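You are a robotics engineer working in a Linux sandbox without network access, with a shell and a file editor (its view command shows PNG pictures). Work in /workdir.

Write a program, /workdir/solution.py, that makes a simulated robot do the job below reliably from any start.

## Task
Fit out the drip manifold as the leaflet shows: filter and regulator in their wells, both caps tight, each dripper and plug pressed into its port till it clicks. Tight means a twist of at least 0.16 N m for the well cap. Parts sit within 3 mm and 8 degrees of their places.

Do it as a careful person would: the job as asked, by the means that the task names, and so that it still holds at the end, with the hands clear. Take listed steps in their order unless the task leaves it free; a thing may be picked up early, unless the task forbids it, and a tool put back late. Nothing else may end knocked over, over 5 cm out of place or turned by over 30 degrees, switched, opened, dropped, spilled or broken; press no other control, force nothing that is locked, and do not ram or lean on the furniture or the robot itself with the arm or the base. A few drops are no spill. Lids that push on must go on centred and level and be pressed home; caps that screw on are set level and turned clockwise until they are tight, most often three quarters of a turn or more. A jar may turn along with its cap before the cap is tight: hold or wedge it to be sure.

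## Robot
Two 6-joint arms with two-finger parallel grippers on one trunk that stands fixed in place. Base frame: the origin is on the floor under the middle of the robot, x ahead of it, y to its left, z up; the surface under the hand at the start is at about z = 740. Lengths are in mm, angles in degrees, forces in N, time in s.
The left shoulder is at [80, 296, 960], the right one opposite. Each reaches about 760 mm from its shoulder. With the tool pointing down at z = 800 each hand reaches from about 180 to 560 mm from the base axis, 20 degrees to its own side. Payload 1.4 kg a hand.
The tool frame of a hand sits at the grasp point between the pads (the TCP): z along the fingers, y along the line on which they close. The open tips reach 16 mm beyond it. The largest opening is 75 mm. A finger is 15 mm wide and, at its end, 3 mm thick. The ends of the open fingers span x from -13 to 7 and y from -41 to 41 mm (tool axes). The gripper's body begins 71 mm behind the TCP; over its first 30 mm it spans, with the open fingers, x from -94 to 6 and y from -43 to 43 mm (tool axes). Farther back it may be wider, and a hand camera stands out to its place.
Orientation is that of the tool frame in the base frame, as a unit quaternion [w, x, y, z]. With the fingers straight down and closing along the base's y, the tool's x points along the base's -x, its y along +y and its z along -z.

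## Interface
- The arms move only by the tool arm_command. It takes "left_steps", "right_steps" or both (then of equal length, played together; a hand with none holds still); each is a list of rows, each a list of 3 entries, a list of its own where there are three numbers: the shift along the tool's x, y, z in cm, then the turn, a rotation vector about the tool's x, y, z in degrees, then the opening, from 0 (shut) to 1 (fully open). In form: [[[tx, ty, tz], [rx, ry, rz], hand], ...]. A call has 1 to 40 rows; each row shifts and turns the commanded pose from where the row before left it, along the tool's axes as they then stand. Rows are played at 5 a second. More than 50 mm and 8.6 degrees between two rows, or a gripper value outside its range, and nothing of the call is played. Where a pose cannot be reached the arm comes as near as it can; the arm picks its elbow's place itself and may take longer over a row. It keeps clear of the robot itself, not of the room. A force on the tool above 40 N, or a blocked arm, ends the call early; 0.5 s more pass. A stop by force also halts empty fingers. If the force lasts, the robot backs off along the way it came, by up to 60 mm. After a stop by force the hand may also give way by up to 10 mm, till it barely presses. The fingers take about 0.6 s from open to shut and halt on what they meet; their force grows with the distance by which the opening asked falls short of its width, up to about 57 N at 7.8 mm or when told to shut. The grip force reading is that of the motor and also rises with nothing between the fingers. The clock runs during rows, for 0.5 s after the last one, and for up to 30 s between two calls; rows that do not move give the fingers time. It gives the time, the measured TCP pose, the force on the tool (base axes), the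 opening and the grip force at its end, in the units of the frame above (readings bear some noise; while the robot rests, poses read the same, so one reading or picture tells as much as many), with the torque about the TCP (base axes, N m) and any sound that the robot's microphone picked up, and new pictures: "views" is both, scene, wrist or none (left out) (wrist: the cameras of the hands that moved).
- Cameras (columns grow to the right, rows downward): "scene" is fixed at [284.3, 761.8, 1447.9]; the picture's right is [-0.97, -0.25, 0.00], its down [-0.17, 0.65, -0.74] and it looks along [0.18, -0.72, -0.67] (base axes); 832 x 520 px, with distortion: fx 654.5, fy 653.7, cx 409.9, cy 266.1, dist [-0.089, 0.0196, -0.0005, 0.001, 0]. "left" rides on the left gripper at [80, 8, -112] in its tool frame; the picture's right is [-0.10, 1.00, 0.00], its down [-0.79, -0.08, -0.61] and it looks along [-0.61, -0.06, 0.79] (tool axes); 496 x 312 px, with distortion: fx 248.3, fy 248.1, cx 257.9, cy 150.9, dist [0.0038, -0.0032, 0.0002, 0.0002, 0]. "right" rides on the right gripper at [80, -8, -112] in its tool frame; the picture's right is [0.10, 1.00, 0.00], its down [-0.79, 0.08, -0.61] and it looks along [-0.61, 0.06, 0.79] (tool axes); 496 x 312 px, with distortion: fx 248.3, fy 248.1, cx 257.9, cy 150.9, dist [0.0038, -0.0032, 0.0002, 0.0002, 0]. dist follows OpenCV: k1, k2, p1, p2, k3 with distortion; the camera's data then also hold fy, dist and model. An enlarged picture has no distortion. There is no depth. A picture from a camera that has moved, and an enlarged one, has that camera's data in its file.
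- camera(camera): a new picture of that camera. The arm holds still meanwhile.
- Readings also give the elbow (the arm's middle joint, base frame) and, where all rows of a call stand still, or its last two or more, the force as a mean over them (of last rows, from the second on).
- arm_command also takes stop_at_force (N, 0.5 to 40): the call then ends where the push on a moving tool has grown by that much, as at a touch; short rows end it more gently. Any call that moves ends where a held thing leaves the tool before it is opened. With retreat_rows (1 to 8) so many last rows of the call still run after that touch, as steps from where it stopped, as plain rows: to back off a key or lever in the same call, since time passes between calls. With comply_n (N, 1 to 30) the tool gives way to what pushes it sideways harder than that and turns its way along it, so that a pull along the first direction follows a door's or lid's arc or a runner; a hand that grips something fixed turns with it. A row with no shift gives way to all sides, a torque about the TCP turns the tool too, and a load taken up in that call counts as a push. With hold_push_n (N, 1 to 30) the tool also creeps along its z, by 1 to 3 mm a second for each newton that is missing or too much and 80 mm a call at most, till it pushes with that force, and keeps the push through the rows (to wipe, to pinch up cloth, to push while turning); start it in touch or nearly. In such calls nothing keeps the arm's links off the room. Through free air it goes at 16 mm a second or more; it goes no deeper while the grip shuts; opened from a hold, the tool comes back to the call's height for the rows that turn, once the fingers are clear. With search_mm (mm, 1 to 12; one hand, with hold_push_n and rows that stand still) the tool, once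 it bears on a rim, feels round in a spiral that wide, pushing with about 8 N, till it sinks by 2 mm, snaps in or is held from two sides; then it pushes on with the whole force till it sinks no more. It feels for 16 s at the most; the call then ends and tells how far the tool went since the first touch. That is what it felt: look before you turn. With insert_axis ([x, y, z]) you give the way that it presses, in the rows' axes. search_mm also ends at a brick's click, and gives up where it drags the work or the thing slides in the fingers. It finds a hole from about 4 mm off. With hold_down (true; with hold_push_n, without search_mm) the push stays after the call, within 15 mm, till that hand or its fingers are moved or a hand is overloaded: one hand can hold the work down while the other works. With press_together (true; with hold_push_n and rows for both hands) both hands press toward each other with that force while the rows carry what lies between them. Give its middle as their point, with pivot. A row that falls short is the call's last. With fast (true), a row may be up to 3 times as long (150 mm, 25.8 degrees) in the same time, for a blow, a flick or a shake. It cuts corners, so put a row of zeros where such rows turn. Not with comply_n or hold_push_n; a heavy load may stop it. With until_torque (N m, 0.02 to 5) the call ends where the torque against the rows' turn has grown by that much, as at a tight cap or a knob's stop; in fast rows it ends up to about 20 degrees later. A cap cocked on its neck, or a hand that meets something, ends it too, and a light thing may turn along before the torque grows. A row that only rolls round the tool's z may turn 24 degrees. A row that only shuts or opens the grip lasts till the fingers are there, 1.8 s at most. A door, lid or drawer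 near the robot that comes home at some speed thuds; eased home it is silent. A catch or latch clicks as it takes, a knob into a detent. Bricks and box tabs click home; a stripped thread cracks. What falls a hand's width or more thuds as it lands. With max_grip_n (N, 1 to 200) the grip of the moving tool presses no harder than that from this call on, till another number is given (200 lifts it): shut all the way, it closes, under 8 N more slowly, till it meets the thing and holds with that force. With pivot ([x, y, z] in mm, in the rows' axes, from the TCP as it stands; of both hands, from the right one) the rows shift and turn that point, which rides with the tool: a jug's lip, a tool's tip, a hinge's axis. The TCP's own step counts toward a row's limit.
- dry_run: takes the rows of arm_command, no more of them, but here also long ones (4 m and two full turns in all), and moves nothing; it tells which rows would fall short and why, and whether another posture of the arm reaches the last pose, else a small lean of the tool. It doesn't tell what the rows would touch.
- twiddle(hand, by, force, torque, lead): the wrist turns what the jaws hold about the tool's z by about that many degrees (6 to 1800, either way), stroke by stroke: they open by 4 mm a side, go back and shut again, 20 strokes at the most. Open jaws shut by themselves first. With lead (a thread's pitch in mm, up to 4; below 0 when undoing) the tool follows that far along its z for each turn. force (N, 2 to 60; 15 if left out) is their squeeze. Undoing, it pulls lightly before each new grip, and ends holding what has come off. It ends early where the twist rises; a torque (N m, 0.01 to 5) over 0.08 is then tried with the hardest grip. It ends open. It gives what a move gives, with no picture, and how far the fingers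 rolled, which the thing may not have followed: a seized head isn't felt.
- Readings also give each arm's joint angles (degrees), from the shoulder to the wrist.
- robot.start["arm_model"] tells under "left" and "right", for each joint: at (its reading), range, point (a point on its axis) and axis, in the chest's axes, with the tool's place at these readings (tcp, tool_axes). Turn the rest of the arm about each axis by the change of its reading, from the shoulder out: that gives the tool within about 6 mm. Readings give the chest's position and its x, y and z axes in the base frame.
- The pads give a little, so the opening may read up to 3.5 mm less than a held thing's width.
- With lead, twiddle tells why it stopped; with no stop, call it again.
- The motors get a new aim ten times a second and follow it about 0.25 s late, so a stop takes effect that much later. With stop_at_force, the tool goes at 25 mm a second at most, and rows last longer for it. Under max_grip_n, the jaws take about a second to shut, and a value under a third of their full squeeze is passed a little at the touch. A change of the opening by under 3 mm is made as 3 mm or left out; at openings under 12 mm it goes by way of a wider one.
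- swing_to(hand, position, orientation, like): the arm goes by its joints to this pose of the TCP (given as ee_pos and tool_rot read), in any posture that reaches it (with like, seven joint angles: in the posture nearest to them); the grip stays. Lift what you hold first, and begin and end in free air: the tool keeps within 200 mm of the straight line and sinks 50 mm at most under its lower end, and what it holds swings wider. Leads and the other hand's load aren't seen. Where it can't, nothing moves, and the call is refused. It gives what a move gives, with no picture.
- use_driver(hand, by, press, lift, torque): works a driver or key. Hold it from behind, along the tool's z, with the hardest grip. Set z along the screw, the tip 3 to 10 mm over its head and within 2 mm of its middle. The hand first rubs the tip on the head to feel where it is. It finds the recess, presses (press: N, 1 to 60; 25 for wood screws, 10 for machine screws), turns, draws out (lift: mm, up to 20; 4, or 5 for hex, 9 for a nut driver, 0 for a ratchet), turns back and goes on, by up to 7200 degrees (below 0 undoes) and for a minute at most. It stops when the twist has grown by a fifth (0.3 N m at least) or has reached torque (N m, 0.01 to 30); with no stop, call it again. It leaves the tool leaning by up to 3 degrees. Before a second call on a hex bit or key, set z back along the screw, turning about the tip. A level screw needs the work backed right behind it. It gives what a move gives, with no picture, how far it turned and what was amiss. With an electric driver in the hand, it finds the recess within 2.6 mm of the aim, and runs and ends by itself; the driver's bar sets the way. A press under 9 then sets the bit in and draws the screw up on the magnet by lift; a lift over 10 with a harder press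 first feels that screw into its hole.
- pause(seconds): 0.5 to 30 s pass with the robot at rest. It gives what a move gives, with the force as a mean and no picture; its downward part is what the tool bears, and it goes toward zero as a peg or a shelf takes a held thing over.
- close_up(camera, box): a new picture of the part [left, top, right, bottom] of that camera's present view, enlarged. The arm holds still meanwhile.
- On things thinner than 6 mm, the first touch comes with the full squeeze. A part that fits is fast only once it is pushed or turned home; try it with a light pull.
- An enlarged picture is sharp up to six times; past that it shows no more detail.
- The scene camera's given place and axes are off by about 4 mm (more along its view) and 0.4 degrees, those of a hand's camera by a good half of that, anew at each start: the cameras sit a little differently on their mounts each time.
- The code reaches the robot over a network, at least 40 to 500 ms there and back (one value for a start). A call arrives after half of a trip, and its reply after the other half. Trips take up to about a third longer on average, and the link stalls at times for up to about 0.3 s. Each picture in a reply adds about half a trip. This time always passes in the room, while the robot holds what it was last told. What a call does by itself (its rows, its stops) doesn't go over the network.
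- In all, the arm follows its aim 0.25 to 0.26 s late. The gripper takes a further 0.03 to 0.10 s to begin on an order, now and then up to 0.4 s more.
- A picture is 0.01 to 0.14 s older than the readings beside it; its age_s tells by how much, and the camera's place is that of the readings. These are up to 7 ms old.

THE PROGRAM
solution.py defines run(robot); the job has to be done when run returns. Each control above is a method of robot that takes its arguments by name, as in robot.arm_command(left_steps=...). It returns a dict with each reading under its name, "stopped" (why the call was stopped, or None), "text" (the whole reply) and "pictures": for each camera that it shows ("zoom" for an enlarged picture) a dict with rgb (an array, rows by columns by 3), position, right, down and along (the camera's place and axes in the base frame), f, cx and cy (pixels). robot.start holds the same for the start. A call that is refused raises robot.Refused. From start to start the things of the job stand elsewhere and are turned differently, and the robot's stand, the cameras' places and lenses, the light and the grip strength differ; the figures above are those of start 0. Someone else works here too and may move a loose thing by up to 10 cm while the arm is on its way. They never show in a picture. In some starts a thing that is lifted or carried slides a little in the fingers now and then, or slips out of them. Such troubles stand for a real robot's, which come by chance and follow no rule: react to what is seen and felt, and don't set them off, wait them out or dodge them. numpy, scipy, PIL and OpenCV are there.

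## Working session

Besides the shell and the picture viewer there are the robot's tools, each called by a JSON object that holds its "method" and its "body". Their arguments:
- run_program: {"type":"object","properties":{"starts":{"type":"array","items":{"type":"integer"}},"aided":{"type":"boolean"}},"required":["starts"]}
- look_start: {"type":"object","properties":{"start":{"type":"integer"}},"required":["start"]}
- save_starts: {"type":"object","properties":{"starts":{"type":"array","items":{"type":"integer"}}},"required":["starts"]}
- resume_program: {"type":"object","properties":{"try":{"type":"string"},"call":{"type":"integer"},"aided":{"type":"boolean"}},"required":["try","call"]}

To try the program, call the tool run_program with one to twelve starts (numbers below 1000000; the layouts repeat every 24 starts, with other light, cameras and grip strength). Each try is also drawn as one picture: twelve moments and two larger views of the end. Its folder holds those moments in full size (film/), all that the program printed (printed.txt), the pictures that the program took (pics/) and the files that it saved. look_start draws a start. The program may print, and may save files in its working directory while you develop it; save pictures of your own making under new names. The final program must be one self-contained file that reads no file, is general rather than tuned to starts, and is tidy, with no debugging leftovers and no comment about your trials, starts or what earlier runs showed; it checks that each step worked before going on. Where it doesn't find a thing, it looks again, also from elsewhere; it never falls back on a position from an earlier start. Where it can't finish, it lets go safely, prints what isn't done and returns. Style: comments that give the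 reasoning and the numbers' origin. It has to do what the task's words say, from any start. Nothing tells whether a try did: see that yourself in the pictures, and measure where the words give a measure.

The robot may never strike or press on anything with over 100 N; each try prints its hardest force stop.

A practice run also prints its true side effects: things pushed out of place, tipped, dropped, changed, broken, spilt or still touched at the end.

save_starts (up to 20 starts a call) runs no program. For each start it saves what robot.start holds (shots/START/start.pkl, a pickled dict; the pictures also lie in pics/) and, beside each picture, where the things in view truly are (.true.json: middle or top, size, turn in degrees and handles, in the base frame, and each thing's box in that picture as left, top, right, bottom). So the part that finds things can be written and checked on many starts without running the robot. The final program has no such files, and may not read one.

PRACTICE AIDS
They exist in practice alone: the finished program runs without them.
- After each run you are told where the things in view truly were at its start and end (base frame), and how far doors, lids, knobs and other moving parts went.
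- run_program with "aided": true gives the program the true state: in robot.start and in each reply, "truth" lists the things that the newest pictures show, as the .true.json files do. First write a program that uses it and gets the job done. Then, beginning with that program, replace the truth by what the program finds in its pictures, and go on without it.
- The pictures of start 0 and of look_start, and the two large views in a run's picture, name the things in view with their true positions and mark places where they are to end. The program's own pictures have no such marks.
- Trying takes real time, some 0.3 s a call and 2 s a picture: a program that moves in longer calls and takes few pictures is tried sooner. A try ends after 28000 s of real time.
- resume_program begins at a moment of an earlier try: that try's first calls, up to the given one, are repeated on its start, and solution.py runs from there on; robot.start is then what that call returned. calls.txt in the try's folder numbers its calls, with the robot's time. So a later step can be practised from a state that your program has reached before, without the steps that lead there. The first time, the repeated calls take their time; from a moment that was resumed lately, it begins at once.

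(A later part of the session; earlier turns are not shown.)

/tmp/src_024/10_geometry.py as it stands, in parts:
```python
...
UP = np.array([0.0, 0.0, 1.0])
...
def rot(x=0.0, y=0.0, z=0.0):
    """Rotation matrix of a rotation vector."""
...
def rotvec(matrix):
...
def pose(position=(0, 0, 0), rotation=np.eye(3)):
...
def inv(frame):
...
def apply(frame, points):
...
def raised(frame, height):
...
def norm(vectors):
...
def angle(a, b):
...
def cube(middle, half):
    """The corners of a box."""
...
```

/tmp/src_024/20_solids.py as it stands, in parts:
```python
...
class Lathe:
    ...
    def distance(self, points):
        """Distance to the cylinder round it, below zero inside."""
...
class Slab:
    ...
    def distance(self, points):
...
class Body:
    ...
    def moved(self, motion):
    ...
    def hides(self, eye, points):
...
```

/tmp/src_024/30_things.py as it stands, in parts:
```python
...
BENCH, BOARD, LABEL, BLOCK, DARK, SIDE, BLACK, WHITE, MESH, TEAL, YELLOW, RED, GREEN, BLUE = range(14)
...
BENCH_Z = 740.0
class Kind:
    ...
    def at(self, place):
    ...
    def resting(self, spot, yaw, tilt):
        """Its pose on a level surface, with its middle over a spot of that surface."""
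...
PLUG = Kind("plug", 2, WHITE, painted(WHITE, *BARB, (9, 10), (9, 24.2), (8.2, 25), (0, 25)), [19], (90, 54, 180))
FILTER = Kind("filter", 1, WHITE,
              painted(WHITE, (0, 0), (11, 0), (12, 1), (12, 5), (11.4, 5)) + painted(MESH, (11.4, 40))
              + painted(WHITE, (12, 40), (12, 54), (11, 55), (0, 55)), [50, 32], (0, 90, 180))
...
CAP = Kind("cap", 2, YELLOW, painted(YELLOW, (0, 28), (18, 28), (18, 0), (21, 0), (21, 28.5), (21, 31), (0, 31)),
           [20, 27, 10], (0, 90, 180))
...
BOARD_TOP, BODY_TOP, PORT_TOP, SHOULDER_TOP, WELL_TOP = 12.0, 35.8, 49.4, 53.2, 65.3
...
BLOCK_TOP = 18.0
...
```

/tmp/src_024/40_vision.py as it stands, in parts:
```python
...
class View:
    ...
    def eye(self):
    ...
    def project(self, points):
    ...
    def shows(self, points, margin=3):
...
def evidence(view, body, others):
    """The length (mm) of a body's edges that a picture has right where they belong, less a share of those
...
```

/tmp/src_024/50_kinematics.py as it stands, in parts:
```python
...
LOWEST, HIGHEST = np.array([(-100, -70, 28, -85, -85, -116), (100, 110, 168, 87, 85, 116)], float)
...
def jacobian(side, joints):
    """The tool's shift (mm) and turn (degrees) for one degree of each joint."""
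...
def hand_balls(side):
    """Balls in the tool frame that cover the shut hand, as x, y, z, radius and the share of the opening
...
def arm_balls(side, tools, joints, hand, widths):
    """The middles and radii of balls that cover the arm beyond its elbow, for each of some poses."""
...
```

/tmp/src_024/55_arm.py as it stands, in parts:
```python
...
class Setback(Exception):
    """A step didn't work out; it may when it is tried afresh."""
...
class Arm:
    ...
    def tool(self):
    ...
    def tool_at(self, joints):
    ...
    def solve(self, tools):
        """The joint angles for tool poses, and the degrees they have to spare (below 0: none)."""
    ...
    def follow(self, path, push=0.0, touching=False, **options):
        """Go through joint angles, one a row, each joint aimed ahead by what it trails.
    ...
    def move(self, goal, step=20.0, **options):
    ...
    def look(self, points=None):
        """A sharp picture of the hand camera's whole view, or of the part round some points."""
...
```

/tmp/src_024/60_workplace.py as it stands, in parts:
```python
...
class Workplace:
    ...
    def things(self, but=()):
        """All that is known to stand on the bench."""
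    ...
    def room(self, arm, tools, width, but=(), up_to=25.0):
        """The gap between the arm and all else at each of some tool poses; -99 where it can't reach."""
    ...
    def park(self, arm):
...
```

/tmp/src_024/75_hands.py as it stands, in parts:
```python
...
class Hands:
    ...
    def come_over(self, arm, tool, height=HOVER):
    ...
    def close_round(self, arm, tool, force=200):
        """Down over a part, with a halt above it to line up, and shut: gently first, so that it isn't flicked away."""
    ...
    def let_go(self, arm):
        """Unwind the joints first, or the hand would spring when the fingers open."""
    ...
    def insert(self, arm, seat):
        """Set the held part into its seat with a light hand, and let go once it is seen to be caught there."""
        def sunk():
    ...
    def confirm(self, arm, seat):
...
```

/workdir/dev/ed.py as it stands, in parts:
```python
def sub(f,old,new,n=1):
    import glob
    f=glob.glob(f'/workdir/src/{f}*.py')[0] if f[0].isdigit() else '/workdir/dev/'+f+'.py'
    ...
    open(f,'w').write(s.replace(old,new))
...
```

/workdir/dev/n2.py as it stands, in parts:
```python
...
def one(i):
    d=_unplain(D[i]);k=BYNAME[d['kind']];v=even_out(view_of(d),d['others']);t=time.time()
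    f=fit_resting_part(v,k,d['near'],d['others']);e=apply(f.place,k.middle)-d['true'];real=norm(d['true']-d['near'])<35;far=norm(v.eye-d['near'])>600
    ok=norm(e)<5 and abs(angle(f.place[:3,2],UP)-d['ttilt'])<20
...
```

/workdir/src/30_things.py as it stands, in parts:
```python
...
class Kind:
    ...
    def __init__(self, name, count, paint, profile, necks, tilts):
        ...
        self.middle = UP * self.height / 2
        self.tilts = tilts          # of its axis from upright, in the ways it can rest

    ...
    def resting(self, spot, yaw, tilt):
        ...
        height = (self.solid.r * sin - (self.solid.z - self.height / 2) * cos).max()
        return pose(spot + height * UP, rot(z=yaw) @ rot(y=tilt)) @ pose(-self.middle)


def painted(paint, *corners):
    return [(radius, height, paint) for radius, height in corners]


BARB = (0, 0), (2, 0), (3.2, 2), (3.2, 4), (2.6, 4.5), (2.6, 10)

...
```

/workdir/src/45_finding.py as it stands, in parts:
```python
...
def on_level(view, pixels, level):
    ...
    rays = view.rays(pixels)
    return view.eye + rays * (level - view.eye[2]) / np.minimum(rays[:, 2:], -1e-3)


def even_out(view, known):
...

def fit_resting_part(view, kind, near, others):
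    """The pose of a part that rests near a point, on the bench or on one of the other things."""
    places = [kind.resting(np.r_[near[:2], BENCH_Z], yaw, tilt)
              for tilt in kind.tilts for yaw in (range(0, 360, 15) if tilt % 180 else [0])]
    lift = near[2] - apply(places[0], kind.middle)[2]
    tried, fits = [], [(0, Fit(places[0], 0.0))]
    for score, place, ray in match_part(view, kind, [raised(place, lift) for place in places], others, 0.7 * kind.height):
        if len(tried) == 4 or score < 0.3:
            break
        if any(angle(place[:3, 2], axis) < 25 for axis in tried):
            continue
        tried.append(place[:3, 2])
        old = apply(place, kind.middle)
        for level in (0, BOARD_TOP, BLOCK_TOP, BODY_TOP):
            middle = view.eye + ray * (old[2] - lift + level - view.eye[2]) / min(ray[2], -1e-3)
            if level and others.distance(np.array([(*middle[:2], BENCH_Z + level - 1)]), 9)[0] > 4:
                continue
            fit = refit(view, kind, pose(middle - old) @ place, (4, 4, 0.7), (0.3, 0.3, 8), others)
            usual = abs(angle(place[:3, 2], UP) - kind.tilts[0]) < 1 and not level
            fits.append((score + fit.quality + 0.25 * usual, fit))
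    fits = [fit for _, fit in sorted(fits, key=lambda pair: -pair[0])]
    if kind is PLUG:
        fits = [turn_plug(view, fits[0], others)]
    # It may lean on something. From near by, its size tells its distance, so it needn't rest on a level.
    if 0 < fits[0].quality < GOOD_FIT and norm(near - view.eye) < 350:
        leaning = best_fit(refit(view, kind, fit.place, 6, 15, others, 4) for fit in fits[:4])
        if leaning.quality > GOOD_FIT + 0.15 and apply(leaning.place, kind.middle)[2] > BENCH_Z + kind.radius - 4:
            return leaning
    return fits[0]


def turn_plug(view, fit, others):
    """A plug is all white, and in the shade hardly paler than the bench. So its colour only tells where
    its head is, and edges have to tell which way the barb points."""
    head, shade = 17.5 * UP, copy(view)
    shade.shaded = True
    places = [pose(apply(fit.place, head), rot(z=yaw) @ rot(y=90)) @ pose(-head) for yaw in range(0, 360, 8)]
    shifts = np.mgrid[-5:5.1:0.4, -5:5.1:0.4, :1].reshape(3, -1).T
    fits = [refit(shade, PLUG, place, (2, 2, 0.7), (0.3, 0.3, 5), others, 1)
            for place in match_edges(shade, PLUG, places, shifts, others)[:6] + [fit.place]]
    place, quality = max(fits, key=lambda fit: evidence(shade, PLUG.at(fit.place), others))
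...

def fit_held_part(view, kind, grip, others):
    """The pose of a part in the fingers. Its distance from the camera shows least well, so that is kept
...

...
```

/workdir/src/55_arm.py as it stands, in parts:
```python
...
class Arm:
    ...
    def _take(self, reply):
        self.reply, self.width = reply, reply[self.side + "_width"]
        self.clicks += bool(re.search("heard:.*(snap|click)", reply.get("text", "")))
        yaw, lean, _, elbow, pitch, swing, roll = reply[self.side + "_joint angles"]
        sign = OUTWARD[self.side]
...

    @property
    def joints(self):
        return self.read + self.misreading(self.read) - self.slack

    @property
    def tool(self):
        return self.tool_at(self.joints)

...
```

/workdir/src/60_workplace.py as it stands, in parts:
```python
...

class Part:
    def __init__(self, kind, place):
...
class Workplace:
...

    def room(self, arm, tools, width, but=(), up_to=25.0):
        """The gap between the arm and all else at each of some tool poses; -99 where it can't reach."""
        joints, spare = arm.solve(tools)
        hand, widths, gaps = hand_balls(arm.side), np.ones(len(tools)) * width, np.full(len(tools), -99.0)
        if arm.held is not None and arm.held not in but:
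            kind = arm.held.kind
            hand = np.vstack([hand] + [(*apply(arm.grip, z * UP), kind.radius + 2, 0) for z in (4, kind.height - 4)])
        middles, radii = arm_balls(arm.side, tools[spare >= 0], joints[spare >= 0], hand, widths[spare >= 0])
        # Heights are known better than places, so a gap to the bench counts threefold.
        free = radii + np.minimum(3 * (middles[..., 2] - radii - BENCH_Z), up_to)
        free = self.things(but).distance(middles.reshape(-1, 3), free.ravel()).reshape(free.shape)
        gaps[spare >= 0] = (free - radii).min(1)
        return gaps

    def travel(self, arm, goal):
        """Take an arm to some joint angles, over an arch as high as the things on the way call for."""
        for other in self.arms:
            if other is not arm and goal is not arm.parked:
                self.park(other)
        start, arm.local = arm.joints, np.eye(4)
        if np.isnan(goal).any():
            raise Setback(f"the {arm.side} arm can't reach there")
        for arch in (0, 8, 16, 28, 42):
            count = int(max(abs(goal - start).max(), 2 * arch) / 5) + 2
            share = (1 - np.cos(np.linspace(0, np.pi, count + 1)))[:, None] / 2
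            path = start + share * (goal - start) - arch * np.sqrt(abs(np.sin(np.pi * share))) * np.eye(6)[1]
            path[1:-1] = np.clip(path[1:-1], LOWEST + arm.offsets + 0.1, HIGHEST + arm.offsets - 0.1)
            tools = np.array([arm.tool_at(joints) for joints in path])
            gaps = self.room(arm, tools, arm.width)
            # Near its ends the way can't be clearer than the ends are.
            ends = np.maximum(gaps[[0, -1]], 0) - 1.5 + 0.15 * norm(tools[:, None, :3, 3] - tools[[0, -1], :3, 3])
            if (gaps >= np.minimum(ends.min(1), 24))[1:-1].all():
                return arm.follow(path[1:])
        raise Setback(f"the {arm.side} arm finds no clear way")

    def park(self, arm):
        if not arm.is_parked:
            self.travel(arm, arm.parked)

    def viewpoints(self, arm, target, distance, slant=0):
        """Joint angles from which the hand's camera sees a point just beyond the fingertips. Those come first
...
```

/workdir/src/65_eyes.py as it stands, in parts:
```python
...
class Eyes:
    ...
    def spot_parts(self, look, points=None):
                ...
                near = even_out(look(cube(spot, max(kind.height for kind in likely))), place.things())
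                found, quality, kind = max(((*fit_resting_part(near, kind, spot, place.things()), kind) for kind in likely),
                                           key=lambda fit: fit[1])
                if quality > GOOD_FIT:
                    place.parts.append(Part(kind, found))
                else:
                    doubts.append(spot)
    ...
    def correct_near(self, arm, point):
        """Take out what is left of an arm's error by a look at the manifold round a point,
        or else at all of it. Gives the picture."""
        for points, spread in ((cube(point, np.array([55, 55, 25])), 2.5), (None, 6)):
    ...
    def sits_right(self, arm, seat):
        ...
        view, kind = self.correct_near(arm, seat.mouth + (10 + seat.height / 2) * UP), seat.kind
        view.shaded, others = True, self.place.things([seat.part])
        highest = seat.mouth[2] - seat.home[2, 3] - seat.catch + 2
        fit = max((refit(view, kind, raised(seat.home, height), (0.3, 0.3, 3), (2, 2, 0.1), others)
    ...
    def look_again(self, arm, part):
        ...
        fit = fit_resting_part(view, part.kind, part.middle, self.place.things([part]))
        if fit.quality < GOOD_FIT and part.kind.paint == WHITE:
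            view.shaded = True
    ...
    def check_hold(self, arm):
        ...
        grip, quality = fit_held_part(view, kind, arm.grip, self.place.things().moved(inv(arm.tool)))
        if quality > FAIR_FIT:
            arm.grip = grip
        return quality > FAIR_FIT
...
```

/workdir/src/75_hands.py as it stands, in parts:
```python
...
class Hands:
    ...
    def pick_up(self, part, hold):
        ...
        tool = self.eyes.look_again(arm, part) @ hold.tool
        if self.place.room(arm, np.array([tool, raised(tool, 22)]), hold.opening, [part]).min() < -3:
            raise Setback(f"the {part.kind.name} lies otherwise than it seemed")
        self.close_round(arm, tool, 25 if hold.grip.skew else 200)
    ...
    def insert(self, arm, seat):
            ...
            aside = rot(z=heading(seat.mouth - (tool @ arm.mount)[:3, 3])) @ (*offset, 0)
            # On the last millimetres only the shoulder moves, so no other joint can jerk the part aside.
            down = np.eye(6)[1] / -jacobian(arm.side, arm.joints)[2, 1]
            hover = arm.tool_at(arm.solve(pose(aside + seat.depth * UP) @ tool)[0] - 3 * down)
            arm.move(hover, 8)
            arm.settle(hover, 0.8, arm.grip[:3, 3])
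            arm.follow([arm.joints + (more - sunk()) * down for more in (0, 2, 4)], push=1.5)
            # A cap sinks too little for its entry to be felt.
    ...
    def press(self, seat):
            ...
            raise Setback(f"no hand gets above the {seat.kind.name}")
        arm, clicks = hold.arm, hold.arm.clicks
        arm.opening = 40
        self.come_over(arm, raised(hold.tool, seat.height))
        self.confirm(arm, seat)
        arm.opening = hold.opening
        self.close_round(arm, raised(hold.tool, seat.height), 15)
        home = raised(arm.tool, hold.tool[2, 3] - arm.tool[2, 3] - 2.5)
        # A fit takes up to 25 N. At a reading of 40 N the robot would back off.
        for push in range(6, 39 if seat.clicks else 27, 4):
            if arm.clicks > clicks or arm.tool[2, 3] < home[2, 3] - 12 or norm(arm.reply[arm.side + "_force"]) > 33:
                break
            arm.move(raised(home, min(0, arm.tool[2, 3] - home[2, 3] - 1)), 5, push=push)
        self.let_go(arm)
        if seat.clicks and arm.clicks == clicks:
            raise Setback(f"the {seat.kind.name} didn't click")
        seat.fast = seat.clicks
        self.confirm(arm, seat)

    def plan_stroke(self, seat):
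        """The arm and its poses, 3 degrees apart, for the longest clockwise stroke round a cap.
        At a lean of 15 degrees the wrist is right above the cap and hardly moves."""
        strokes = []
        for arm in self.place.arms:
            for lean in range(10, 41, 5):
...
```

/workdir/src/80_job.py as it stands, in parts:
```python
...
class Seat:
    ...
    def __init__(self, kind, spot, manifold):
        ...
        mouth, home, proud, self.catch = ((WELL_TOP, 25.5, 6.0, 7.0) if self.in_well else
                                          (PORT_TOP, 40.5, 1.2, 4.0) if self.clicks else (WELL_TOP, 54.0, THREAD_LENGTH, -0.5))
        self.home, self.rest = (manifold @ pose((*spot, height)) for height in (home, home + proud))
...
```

View /workdir/v/a.jpg

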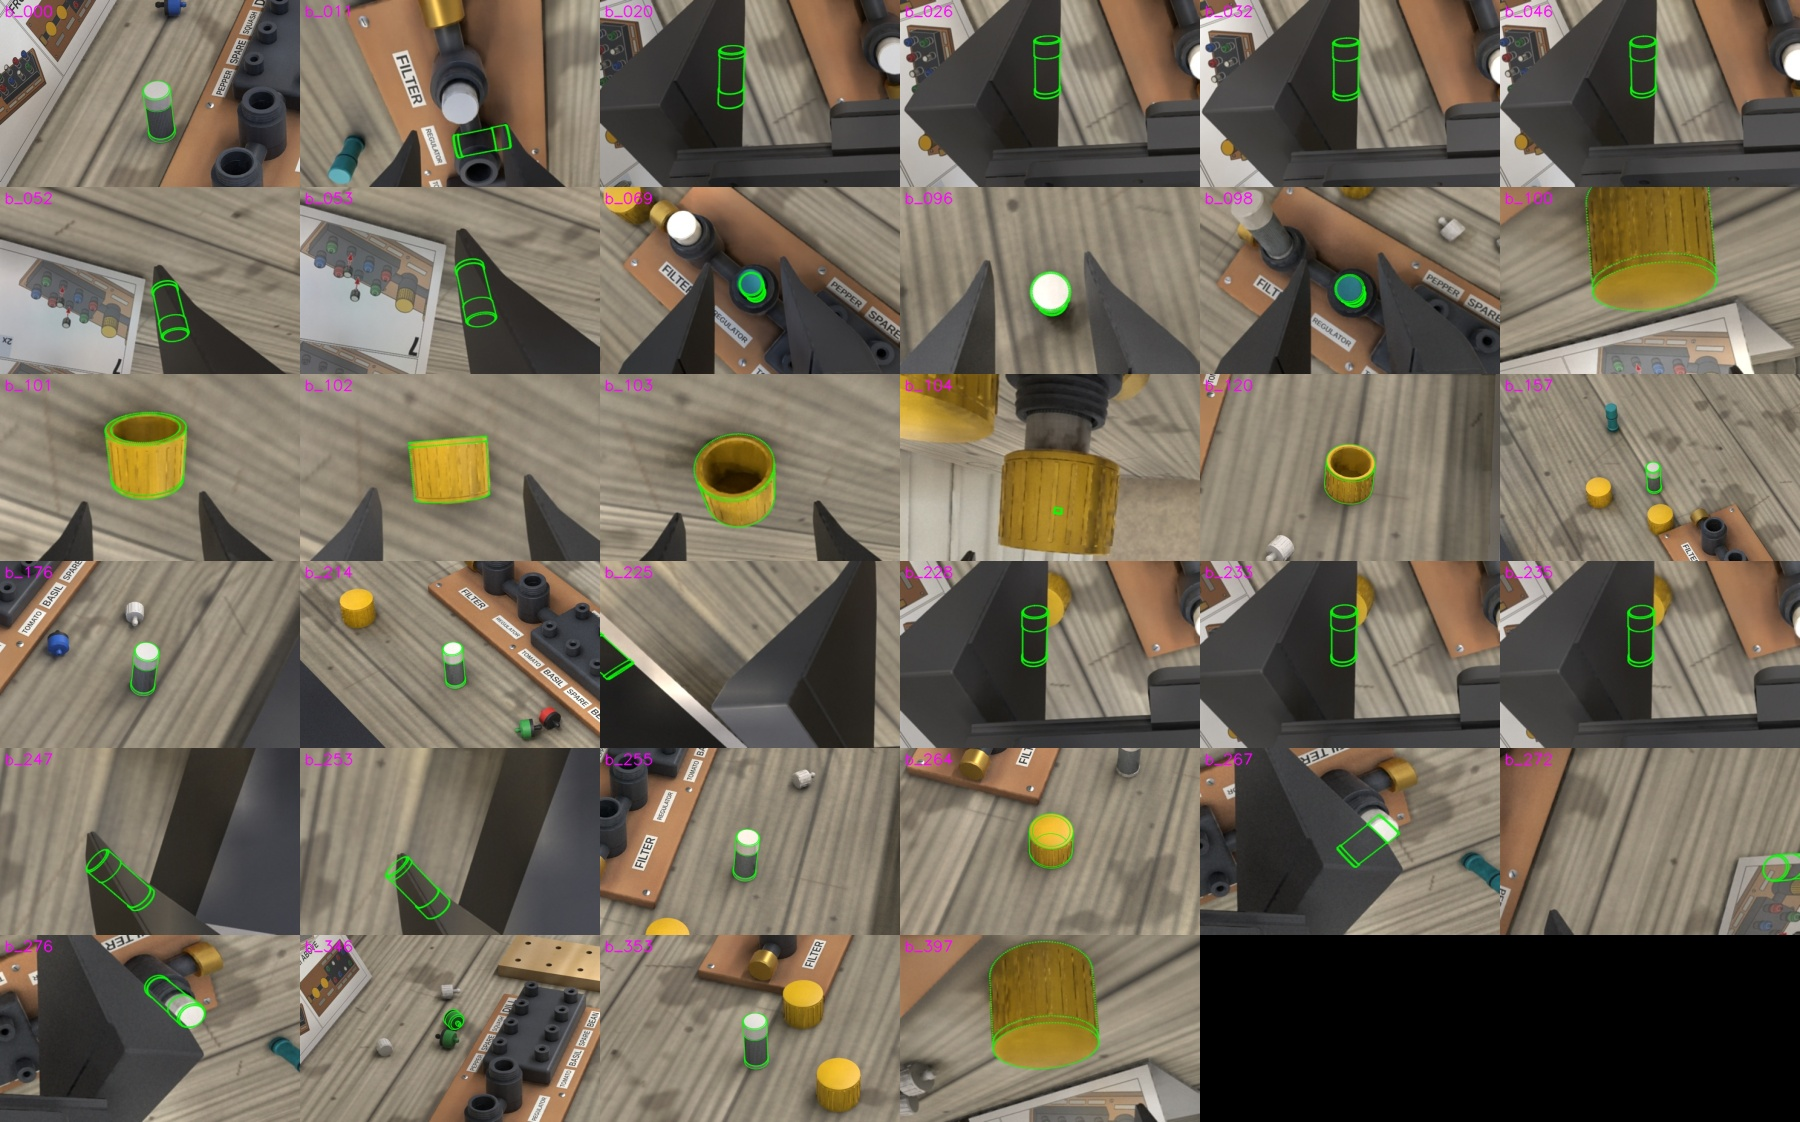

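```bash
cd /workdir && export OMP_NUM_THREADS=1 OPENBLAS_NUM_THREADS=1; cat > /tmp/e.py <<'E'
import sys;sys.path.insert(0,'dev')
from ed import *
between('45','def fit_resting_part','def fit_held_part','''def fit_resting_part(view, kind, near, others):
    """The pose of a part that rests near a point, on the bench or on one of the other things."""
    places = kind.resting_poses(np.r_[near[:2], BENCH_Z], 15)
    lift = near[2] - apply(places[0], kind.middle)[2]
    tried, fits = [], [(0, Fit(places[0], 0.0), 0)]
    for score, place, ray in match_part(view, kind, [raised(place, lift) for place in places], others, 0.7 * kind.height):
        if len(tried) == 4 or score < 0.3:
            break
        if any(angle(place[:3, 2], axis) < 25 for axis in tried):
            continue
        tried.append(place[:3, 2])
        old = apply(place, kind.middle)
        for level in (0, BOARD_TOP, BLOCK_TOP, BODY_TOP):
            middle = view.eye + ray * (old[2] - lift + level - view.eye[2]) / min(ray[2], -1e-3)
            if level and others.distance(np.array([(*middle[:2], BENCH_Z + level - 1)]), 9)[0] > 4:
                continue
            fit = refit(view, kind, pose(middle - old) @ place, (4, 4, 0.7), (0.3, 0.3, 8), others)
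            fits.append((score + fit.quality + 0.25 * (kind.rests_as_usual(place) and not level), fit, level))
    _, fits, levels = zip(*sorted(fits, key=lambda each: -each[0]))
    if tried and kind in (PLUG, CAP):
        fits = [turn_round(view, kind, fits[0].place, BENCH_Z + levels[0], others)]
    best = fits[0]
    # It may lean on something. From near by, its size tells its distance, so it needn't rest on a level.
    if tried and best.quality < GOOD_FIT and norm(near - view.eye) < 350:
        leaning = best_fit(refit(view, kind, fit.place, 6, 15, others, 4) for fit in fits[:4])
        if leaning.quality > GOOD_FIT + 0.15 and apply(leaning.place, kind.middle)[2] > BENCH_Z + kind.radius - 4:
            best = leaning
    # A model that mostly lies behind a finger or outside the picture fits too easily.
    in_view = view.shows(apply(best.place, cube(kind.middle, 0.7 * kind.solid.bounds[1]))).mean()
    return Fit(best.place, best.quality * min(1, in_view / 0.75))


def turn_round(view, kind, place, level, others):
    """A part that is all of one colour shows by that only where its bulk is. Edges have to tell which way round it lies."""
    bulk, shade = kind.solid.z[kind.solid.r == kind.radius][[0, -1]].mean() * UP, copy(view)
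    shade.shaded, pixel = True, view.project(apply(place, bulk))[None]
    places = [pose(on_level(view, pixel, apply(each, bulk)[2])[0] - apply(each, bulk)) @ each
              for each in kind.resting_poses(level * UP, 8)]
    shifts = np.mgrid[-5:5.1:0.4, -5:5.1:0.4, :1].reshape(3, -1).T
    starts = [start for usual in (True, False) for start in match_edges(
        shade, kind, [each for each in places if kind.rests_as_usual(each) == usual], shifts, others)[:5]]
    place, quality = max((refit(shade, kind, start, (2, 2, 0.7), (0.3, 0.3, 5), others, 1) for start in starts + [place]),
                         key=lambda fit: evidence(shade, kind.at(fit.place), others) + kind.radius * kind.rests_as_usual(fit.place))
    # Edges that may be light or dark are more easily found by chance, so they count for less.
    return best_fit([Fit(place, quality - 0.15), refit(view, kind, place, 0.3, 0.5, others, 0.5)])


''')
sub('30','''        return pose(spot + height * UP, rot(z=yaw) @ rot(y=tilt)) @ pose(-self.middle)
''','''        return pose(spot + height * UP, rot(z=yaw) @ rot(y=tilt)) @ pose(-self.middle)

    def resting_poses(self, spot, step):
        return [self.resting(spot, yaw, tilt) for tilt in self.tilts for yaw in (range(0, 360, step) if tilt % 180 else [0])]

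    def rests_as_usual(self, place):
        return abs(angle(place[:3, 2], UP) - self.tilts[0]) < 10
''')
sub('30',"# of its axis from upright, in the ways it can rest","# of its axis from upright, in the ways it can rest; the usual one first")
sub('n2',"real=norm(d['true']-d['near'])<35;","real=norm(d['true']-d['near'])<35 or norm(e)<5;")
E
python /tmp/e.py; cd dev; time python n2.py plug,cap,fil 2>&1 | tail -40; cd ..; rm -f v/a.jpg; python dev/mont.py v/a.jpg 6 300 v/b_*.jpg
```

```text
near 117 right&good 96 right&fair 10 wrong&fair 10 missed 1 median q 0.74
far 79 right&good 77 right&fair 2 wrong&fair 0 missed 0 median q 0.72
false 159 accepted 6 time 1.30
10 020_start0 filter real near q 0.42 [  7. -78. -41.] tilt 90/0
83 020_start2 filter real near q 0.66 [ 1. -5.  0.] tilt 0/0
85 020_start2 cap real near q 0.80 [-2.  1. -5.] tilt 0/0
86 020_start2 cap real near q 0.83 [-0.  5. -1.] tilt 90/90
87 020_start2 cap real near q 0.76 [-1.  5. -0.] tilt 90/90
88 020_start2 cap real near q 0.86 [ 3.  6. -3.] tilt 90/90
89 020_start2 cap real near q 0.00 [ 955. 1834.  -76.] tilt 90/179
91 020_start2 plug real near q 0.61 [-3. -9. -2.] tilt 90/90
97 020_start2 plug FALSE near q 0.59 [98. 95.  0.] tilt 90/90
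99 020_start2 plug FALSE near q 0.47 [157. 192.   0.] tilt 90/90
102 020_start2 plug real near q 0.35 [-3. -3. -0.] tilt 90/90
118 021_start28 plug FALSE far q 0.53 [216. 114.  -0.] tilt 54/90
124 021_start30 plug FALSE far q 0.64 [302. 446.  -0.] tilt 54/90
133 021_start31 plug FALSE far q 0.48 [-441. -208.    0.] tilt 90/90
160 022_start11 plug FALSE far q 0.54 [-30.  39.  -0.] tilt 54/90
187 022_start27 plug FALSE far q 0.45 [215.   4.  -0.] tilt 90/90
236 023_start16 plug FALSE far q 0.59 [ 38. 112.  -0.] tilt 54/90
237 023_start16 plug real far q 0.49 [-1.  0. -0.] tilt 90/90
253 023_start16 filter FALSE near q 0.45 [ 30.  14. -29.] tilt 0/0
289 023_start7 plug real far q 0.46 [-1.  0. -0.] tilt 90/90
306 024_start11 plug real near q 0.44 [-6. -0. -0.] tilt 90/90
323 024_start2 cap real near q 0.89 [-1. -1. -5.] tilt 0/0
340 024_start7 plug real near q 0.45 [-4.  6. -0.] tilt 90/90
351 024_start9 plug FALSE far q 0.55 [104. 264.   0.] tilt 90/90
real	3m56.530s
user	7m30.428s
sys	0m14.024s
```

View /workdir/v/a.jpg

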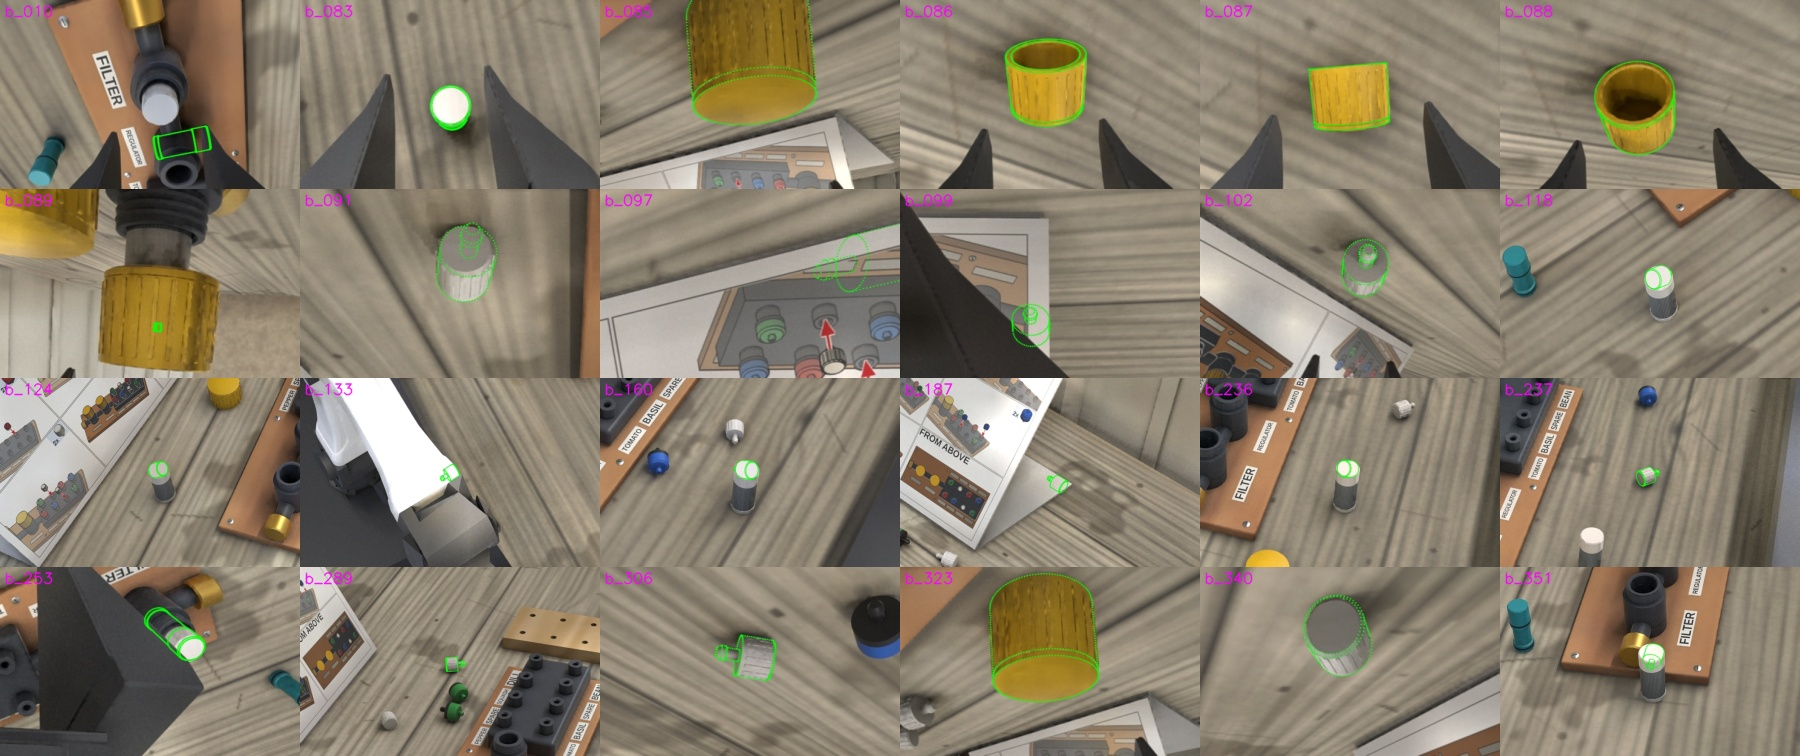

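```bash
cd /workdir && export OMP_NUM_THREADS=1 OPENBLAS_NUM_THREADS=1; cat dev/m4.py; python - <<'E'
import re,glob,collections
S=collections.defaultdict(list)
for f in glob.glob('runs/02[34]_*/log.txt'):
    for l in open(f):
        m=re.search(r'sits True (\w+ dripper|plug) q \S+ e \S+ \[ *(\S+) +(\S+) +(\S+) *\] tilt \S+ TRUE \[\S+ \S+ (\S+)\]',l)
        if m: S[(m[1][-4:],m[5])].append(float(m[4]))
for k,v in S.items(): print(k,sorted(v))
E
grep -h inhand runs/024*/log.txt | awk '{for(i=1;i<=NF;i++) if($i=="deg" && $(i-1)>6) print}' | cut -c1-140; grep -h "inhand False" runs/024*/log.txt | cut -c1-140; sed -n '236,246p' runs/024_start4/log.txt | cut -c1-160
```

```text
from common import *
from common import _unplain
from multiprocessing import Pool
D=[_unplain(d) for d in pickle.load(open('/workdir/v/hand2.pkl','rb'))]
KEY={'plug':'blanking plug','filter':'mesh filter','regulator':'pressure regulator','cap':'well cap'}
def tilt_err(d,p):
    k=BYNAME[d['kind']];tool=STAND.pieces[0][1]@inv(d['others'].pieces[0][1]);P=tool@p
    T=[t for t in d['truth'] if t['name']==KEY.get(k.name,k.name)]
    if not T: return np.nan
    t=min(T,key=lambda t:norm(t['centre']-P[:3,3]));return angle(P[:3,2],UP)-t['tilt']
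def ref(i):
    d=D[i];v=view_of(d);v.shaded=True;k=BYNAME[d['kind']];g=d['grip'];F=[]
    for slide in (0,-3.5,3.5):
      for turn in (0,-10,10,-22,22):
        f=refit(v,k,pose(slide*v.place[:3,1]*[1,0,1])@about(np.array([0,0,8.]),rot(y=turn))@g,(2,.5,2),(1.5,4,1.5),d['others'],2.5)
        F.append((evidence(v,k.at(f.place),d['others']),f))
    F.sort(key=lambda x:-x[0]);e,f=F[0]
    far=[x for x in F if angle(x[1].place[:3,2],f.place[:3,2])>5 or norm(x[1].place[:3,3]-f.place[:3,3])>3]
    return f.place,'%d %d %s q%.2f e%.0f 2nd %.0f tilt %.1f moved %s %.1f'%(d['run'],d['n'],d['kind'][:6],f.quality,e,far[0][0] if far else -99,tilt_err(d,f.place),(apply(f.place,k.middle)-apply(g,k.middle)).round(1),angle(f.place[:3,2],g[:3,2])),e-(far[0][0] if far else -99),tilt_err(d,f.place),f.quality
if __name__=='__main__':
    t=time.time();R=Pool(2).map(ref,range(len(D)));print(time.time()-t)
    pickle.dump([r[0] for r in R],open('/workdir/v/hand2ref.pkl','wb'))
    for r in R:
        if r[2]<12 or abs(r[3])>1.8 or r[4]<.6: print(r[1])
    print(np.nanstd([r[3] for r in R]))
('pper', '797.0') [0.1, 0.2, 0.2, 0.4, 0.4, 0.6, 0.6, 0.6, 0.7, 0.7, 0.7, 0.7, 0.8, 0.8, 0.9, 0.9, 1.0, 1.0, 1.1, 1.2]
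('pper', '796.0') [-0.7, -0.6, -0.6, -0.6, -0.6, -0.5, -0.4, -0.4, -0.4, -0.4, -0.4, -0.3, -0.3, -0.3, -0.3, -0.3, -0.2, -0.1, -0.1, 0.2]
('plug', '794.0') [0.4, 0.5, 0.5, 0.6, 0.9, 1.0]
('plug', '793.0') [-0.6, -0.6, -0.6, -0.5, -0.5, -0.5, -0.5, -0.5, -0.5, -0.4, -0.4, -0.3, -0.3, -0.2, -0.2]
1798.1 #1002   inhand True q 0.64 moved [ 2.7 -1.8 11.6] 51.1 deg w 16.4 ERR [10.8 -2.6 -8. ] 50 o160
 254.4 #113   inhand False q 0.20 moved [0. 0. 0.] 0.0 deg w 18.7 ERR [ 1.  -0.3 -0.9] 0 o044
1143.6 #647   inhand False q 0.30 moved [0. 0. 0.] 0.0 deg w 20.9 ERR [ 0.1  0.8 -1.1] 0 o102
1320.0 #744   push 1.5 [ 1.3 -1.  11.1] -> [-0.4 -0.2  2.7] tilt 0.4 TRUE [382.0, -331.0, 801.0] y-139 t0 [0.9, 1.3, 2.5]
1321.2 #745   push 3 [-0.4 -0.2  2.7] -> [ 0.2  0.2 -1.9] tilt 0.8 TRUE [382.0, -331.0, 797.0] y-138 t1 [-4.5, 3.0, 2.7]
1322.3 #746   push 1.5 [ 0.2  0.2 -1.9] -> [ 0.5  0.3 -1.9] tilt 1.1 TRUE [382.0, -331.0, 797.0] y-138 t1 [-6.0, 4.3, 3.5]
1322.3 #747   inhand True q 0.60 moved [ 0.   0.  -0.1] 0.1 deg w 20.5 ERR [ 1.   0.4 -1.7] 0 o126
1322.3 #748 sight False q 0.49 [0. 0. 0.] [0. 0. 0.] o127
1322.3 #749 sight False q 0.32 [0. 0. 0.] [0. 0. 0.] o128
1322.3 #749 SETBACK in insert : the manifold can't be made out
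1326.5 #751   inhand True q 0.82 moved [ 0.  -0.  -0.1] 0.1 deg w 20.5 ERR [ 0.4  1.4 -2.1] -0 o129
1326.5 #751 SET DOWN None
1341.9 #759 rest blue dripper q 0.88 at [ 417.7 -142.8  750.7] yaw 120 tilt 90.0 | TRUE err [ 1.7 -1.8 -0.3] yaw -150.0 tilt 90 o130
1341.9 #759 PICK blue dripper [ 418. -143.  751.] 0.77 right L-35 sl-0 g55 sk0 open44 q[ 45.  53.  96.  42. -33. -72.]
```

```bash
cd /workdir && export OMP_NUM_THREADS=1 OPENBLAS_NUM_THREADS=1; cat dev/m5.py; A=$(grep -l "inhand False q 0.20" runs/024*/log.txt | xargs dirname); B=$(grep -l "inhand False q 0.30" runs/024*/log.txt | xargs dirname); rm -f v/a.jpg; python dev/mont.py v/a.jpg 3 496 runs/024_start4/o12{7,8}_*.jpg runs/024_start7/o160*.jpg $A/o044* $B/o102*; grep -h sight runs/024*/log.txt | awk '{print $6}' | sort -n | head -20 | tr '\n' ' '
```

```text
from m4 import *
REF=pickle.load(open('/workdir/v/hand2ref.pkl','rb'))
def one(i):
    d=D[i];v=view_of(d);v.shaded=True;k=BYNAME[d['kind']];g=d['grip']
    f=fit_held_part(v,k,g,d['others']);e0=evidence(v,k.at(f.place),d['others'])
    r=np.random.default_rng(i);s=r.uniform(-5,5,3)*[1,0,1];tu=r.uniform(-25,25)
    f2=fit_held_part(v,k,pose(s)@about(8*UP,rot(y=tu))@f.place,d['others']);e2=evidence(v,k.at(f2.place),d['others'])
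    err=(f2.place-f.place)[:3,3];mv=apply(f.place,k.middle)-apply(g,k.middle)
    bad=abs(tilt_err(d,f.place))>1.8 or norm(mv)>2.5 or f.quality<.5 or e0<30,norm(err)>2.5 or angle(f.place[:3,2],f2.place[:3,2])>3
    return bad,'%d %d %s q%.2f e%.0f tilt %.1f moved %s %.1f | slid e%.0f err %s %.1f'%(d['run'],d['n'],d['kind'][:6],f.quality,e0,tilt_err(d,f.place),mv.round(1),angle(f.place[:3,2],g[:3,2]),e2,err.round(1),angle(f.place[:3,2],f2.place[:3,2])),norm(err)
t=time.time();R=Pool(2).map(one,range(len(D)));print(time.time()-t)
for b,s,_ in R:
    if any(b): print(int(b[0]),int(b[1]),s)
print(np.percentile([r[2] for r in R],[50,75,90]))
0.28 0.32 0.49 0.51 0.54 0.54 0.55 0.57 0.58 0.58 0.58 0.59 0.59 0.60 0.60 0.61 0.62 0.62 0.62 0.63 
```

View /workdir/v/a.jpg

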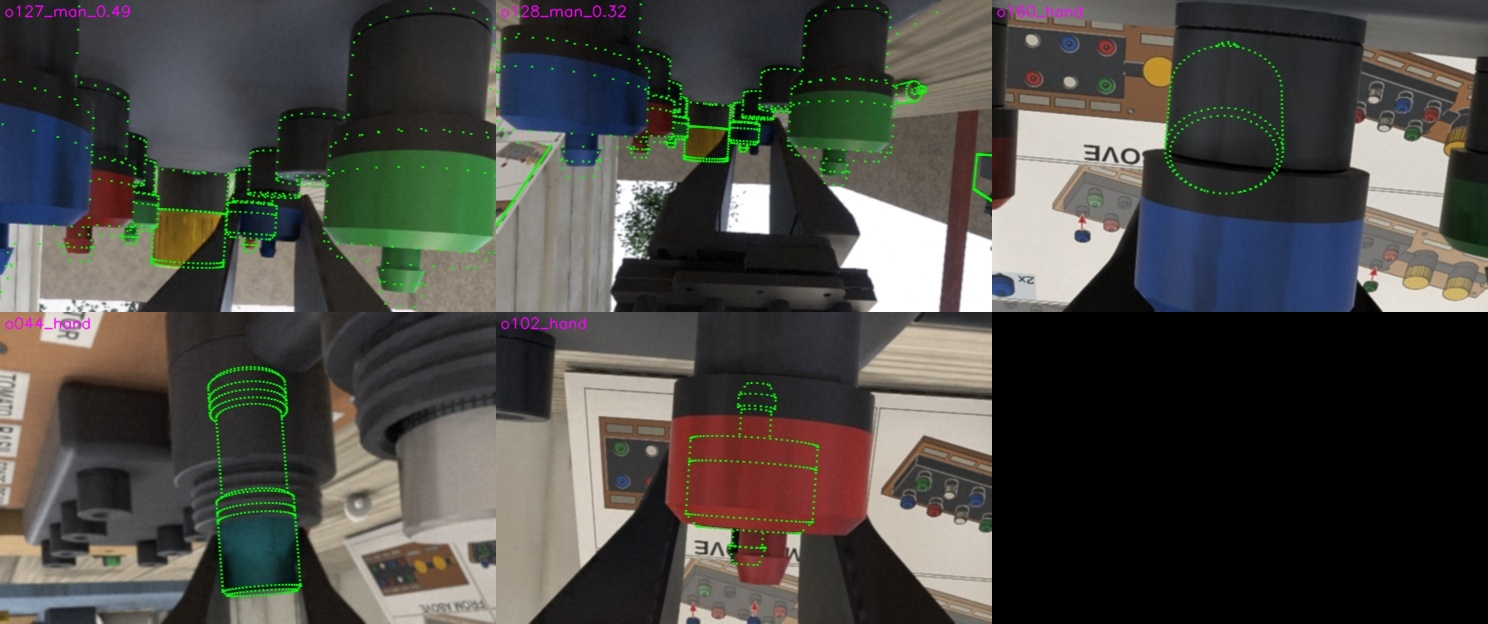

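```bash
cd /workdir && export OMP_NUM_THREADS=1 OPENBLAS_NUM_THREADS=1; cat > /tmp/e.py <<'E'
import sys;sys.path.insert(0,'dev')
from ed import *
# --- room / travel
between('60','    def room(','    def park(','''    def room(self, arm, tools, width, but=(), up_to=25.0):
        """The gap between the arm and all else at each of some tool poses; -99 where it can't reach."""
        joints, spare = arm.solve(tools)
        widths, gaps, reached = np.ones(len(tools)) * width, np.full(len(tools), -99.0), spare >= 0
        gaps[reached] = self.gaps(arm, tools[reached], joints[reached], widths[reached], but, up_to)
        return gaps

    def gaps(self, arm, tools, joints, widths, but=(), up_to=25.0):
        hand = hand_balls(arm.side)
        if arm.held is not None and arm.held not in but:
            kind = arm.held.kind
            hand = np.vstack([hand] + [(*apply(arm.grip, z * UP), kind.radius + 2, 0) for z in (4, kind.height - 4)])
        middles, radii = arm_balls(arm.side, tools, joints, hand, widths)
        # Heights are known better than places, so a gap to the bench counts threefold.
        free = radii + np.minimum(3 * (middles[..., 2] - radii - BENCH_Z), up_to)
        free = self.things(but).distance(middles.reshape(-1, 3), free.ravel()).reshape(free.shape)
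        return (free - radii).min(1)

    def margin(self, arm, path):
        """By how much a way through some joint angles is clearer than the 24 mm it should be. Near its
        ends it can't be much clearer than the ends are."""
        tools = np.array([arm.tool_at(joints) for joints in path])
        gaps = self.gaps(arm, tools, path, np.full(len(path), max(arm.width, arm.opening)))
        ends = gaps[[0, -1]] - 1.5 + 0.15 * norm(tools[:, None, :3, 3] - tools[[0, -1], :3, 3])
        return (gaps - np.minimum(ends.min(1), 24))[1:-1].min()

    def travel(self, arm, goal):
        """Take an arm to some joint angles, over an arch as high and as far drawn in as the things on the way call for."""
        for other in self.arms:
            if other is not arm and goal is not arm.parked:
                self.park(other)
        start, arm.local = arm.joints, np.eye(4)
        if np.isnan(goal).any():
            raise Setback(f"the {arm.side} arm can't reach there")
        for arch in ARCHES:
            count = int(max(abs(goal - start).max(), 2 * abs(arch).max()) / 5) + 2
            share = (1 - np.cos(np.linspace(0, np.pi, count + 1)))[:, None] / 2
            path = start + share * (goal - start) + arch * np.sqrt(abs(np.sin(np.pi * share)))
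            path[1:] = np.clip(path[1:], LOWEST + arm.offsets - 1, HIGHEST + arm.offsets + 1)
            if self.margin(arm, path) >= 0:
                return arm.follow(path[1:])
        raise Setback(f"the {arm.side} arm finds no clear way")

''')
sub('60','class Part:','''# Detours, as degrees at the joints halfway: the shoulder lifts the hand, the elbow draws it in.
ARCHES = [np.array([0, -lift, draw * lift, 0, 0, 0]) for draw in (0, 0.6, -0.5) for lift in (0, 8, 16, 28, 42, 60)]


class Part:''')
# --- sounds
sub('55','''        self.clicks += bool(re.search("heard:.*(snap|click)", reply.get("text", "")))
''','''        # A barb snaps as it goes home, and pops if it is knocked out again.
        heard = " ".join(re.findall("heard:.*", reply.get("text", "")))
        self.clicks += heard.count("snap") + heard.count("click") - heard.count("pop")
''')
# --- eyes
sub('65','''                found, quality, kind = max(((*fit_resting_part(near, kind, spot, place.things()), kind) for kind in likely),
                                           key=lambda fit: fit[1])
                if quality > GOOD_FIT:
                    place.parts.append(Part(kind, found))
''','''                fits = {kind: fit_resting_part(near, kind, spot, place.things()) for kind in likely}
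                found = [Part(kind, fit.place) for kind, fit in fits.items() if fit.quality > GOOD_FIT]
                if found:
                    place.parts.append(max(found, key=lambda part: evidence(near, part.kind.at(part.place), place.things())))
''')
sub('65','''        or else at all of it. Gives the picture."""''','''        or else at all of it. Gives the picture, or None where the manifold can't be made out."""''')
sub('65','''                return view
        raise Setback("the manifold can't be made out")
''','''                return view
''')
sub('65','''        view.shaded, others = True, self.place.things([seat.part])
''','''        if view is None:
            return False
        view.shaded, others = True, self.place.things([seat.part])
''')
sub('65','''        if fit.quality < GOOD_FIT and part.kind.paint == WHITE:''','''        if fit.quality < GOOD_FIT and part.kind is FILTER:''')
between('65','        kind = arm.held.kind\n        view = arm.look(apply','        if quality > FAIR_FIT:\n            arm.grip','''        kind, others = arm.held.kind, self.place.things().moved(inv(arm.tool))
        if others.hides(arm.mount[:3, 3], apply(arm.grip, [kind.necks[0] * UP]))[0]:
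            return False
        view = arm.look(apply(arm.tool @ arm.grip, cube(kind.middle, kind.solid.bounds[1] + 7)))
        view.place, view.shaded = arm.mount, True
        grip, quality = fit_held_part(view, kind, arm.grip, others)
''')
# --- hands
sub('75','''        if self.place.room(arm, np.array([tool, raised(tool, 22)]), hold.opening, [part]).min() < -3:
''','''        change, room = inv(hold.tool) @ tool, self.place.room(arm, np.array([tool, raised(tool, 22)]), hold.opening, [part])
        if norm(change[:3, 3]) > 12 or norm(rotvec(change)) > 12 or room.min() < -1.5:
''')
between('75','        arm, clicks = hold.arm, hold.arm.clicks','    def plan_stroke','''        arm, clicks = hold.arm, hold.arm.clicks
        arm.opening = 40
        self.come_over(arm, raised(hold.tool, seat.height))
        self.confirm(arm, seat)
        arm.opening = hold.opening
        self.close_round(arm, raised(hold.tool, seat.height), 15)
        home = raised(arm.tool, hold.tool[2, 3] - arm.tool[2, 3] - 2.5)
        # Touch first: in the air, winding up the wrist would swing the tips aside.
        arm.follow([arm.joints + more * arm.sinking for more in (2, 4)], push=2)
        try:
            # A fit takes up to 25 N. At a reading of 40 N the robot would back off.
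            for push in range(6, 39 if seat.clicks else 27, 4):
                if arm.clicks > clicks or arm.tool[2, 3] < home[2, 3] - 12 or norm(arm.reply[arm.side + "_force"]) > 33:
                    break
                arm.move(raised(home, min(0, arm.tool[2, 3] - home[2, 3] - 1)), 5, push=push)
        finally:
            seat.fast = seat.clicks and arm.clicks > clicks
        self.let_go(arm)
        self.confirm(arm, seat)
        if seat.clicks and not seat.fast:
            raise Setback(f"the {seat.kind.name} didn't click")

''')
sub('75','''            # On the last millimetres only the shoulder moves, so no other joint can jerk the part aside.
            down = np.eye(6)[1] / -jacobian(arm.side, arm.joints)[2, 1]
''','')
sub('75','- 3 * down)','- 3 * arm.sinking)')
sub('75','(more - sunk()) * down','(more - sunk()) * arm.sinking')
sub('55','''    @property
    def is_parked''','''    @property
    def sinking(self):
        """The turn that lowers the tool by 1 mm at the shoulder alone, so that no other joint can jerk it aside."""
        return np.eye(6)[1] / -jacobian(self.side, self.joints)[2, 1]

    @property
    def is_parked''')
sub('80','(PORT_TOP, 40.5, 1.2, 4.0)','(PORT_TOP, 40.1, 1.2, 4.0)')
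E
python /tmp/e.py; cd dev; python m5.py | tail -14
```

```text
1 0 4 83 red dr q0.64 e107 tilt 0.3 moved [ 0.2 -0.2 -4.1] 16.1 | slid e107 err [ 0. -0. -0.] 0.0
1 0 7 87 green  q0.65 e112 tilt 0.4 moved [-3.3  1.2 -1.1] 1.5 | slid e113 err [-0.1 -0.   0.2] 0.0
1 0 7 100 blue d q0.59 e105 tilt -0.5 moved [ 0.2 -0.2 -4.1] 17.2 | slid e105 err [ 0. -0. -0.] 0.0
1 0 7 101 blue d q0.57 e104 tilt -0.1 moved [ 0.6  0.1 -5.3] 20.0 | slid e104 err [-0.  0.  0.] 0.0
1 0 23 62 cap q0.84 e87 tilt 3.5 moved [-2.4 -0.1  0.6] 2.9 | slid e86 err [ 0.3 -0.  -0.5] 0.1
1 0 23 63 cap q0.79 e71 tilt -1.1 moved [ 1.1 -0.1 -3. ] 0.9 | slid e73 err [-1.1  0.3  1.6] 0.2
1 0 23 84 red dr q0.90 e80 tilt -0.1 moved [ 1.4 -0.2 -2.1] 0.4 | slid e80 err [-0.1  0.   0.1] 0.0
1 0 23 129 blue d q0.49 e99 tilt -0.2 moved [-4.7 -0.   4.4] 19.9 | slid e100 err [ 0.  0. -0.] 0.0
1 0 23 131 blue d q0.52 e104 tilt 0.7 moved [-4.7  0.2  4.4] 20.1 | slid e104 err [-0.   0.   0.1] 0.0
1 0 23 133 blue d q0.41 e87 tilt 0.6 moved [-4.8  0.3  4.2] 21.0 | slid e87 err [-0.   0.   0.1] 0.1
1 0 23 135 blue d q0.51 e99 tilt -0.1 moved [-4.6  0.3  3.7] 20.3 | slid e99 err [-0.  0.  0.] 0.0
1 0 23 137 blue d q0.50 e96 tilt -0.1 moved [-4.5  0.4  4. ] 20.7 | slid e95 err [ 0. -0. -0.] 0.0
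1 1 23 163 plug q0.54 e16 tilt -2.7 moved [ 1.  -0.6 -1.3] 4.0 | slid e41 err [-0.4  0.2  1. ] 3.9
[0.29 0.56 1.04]
```

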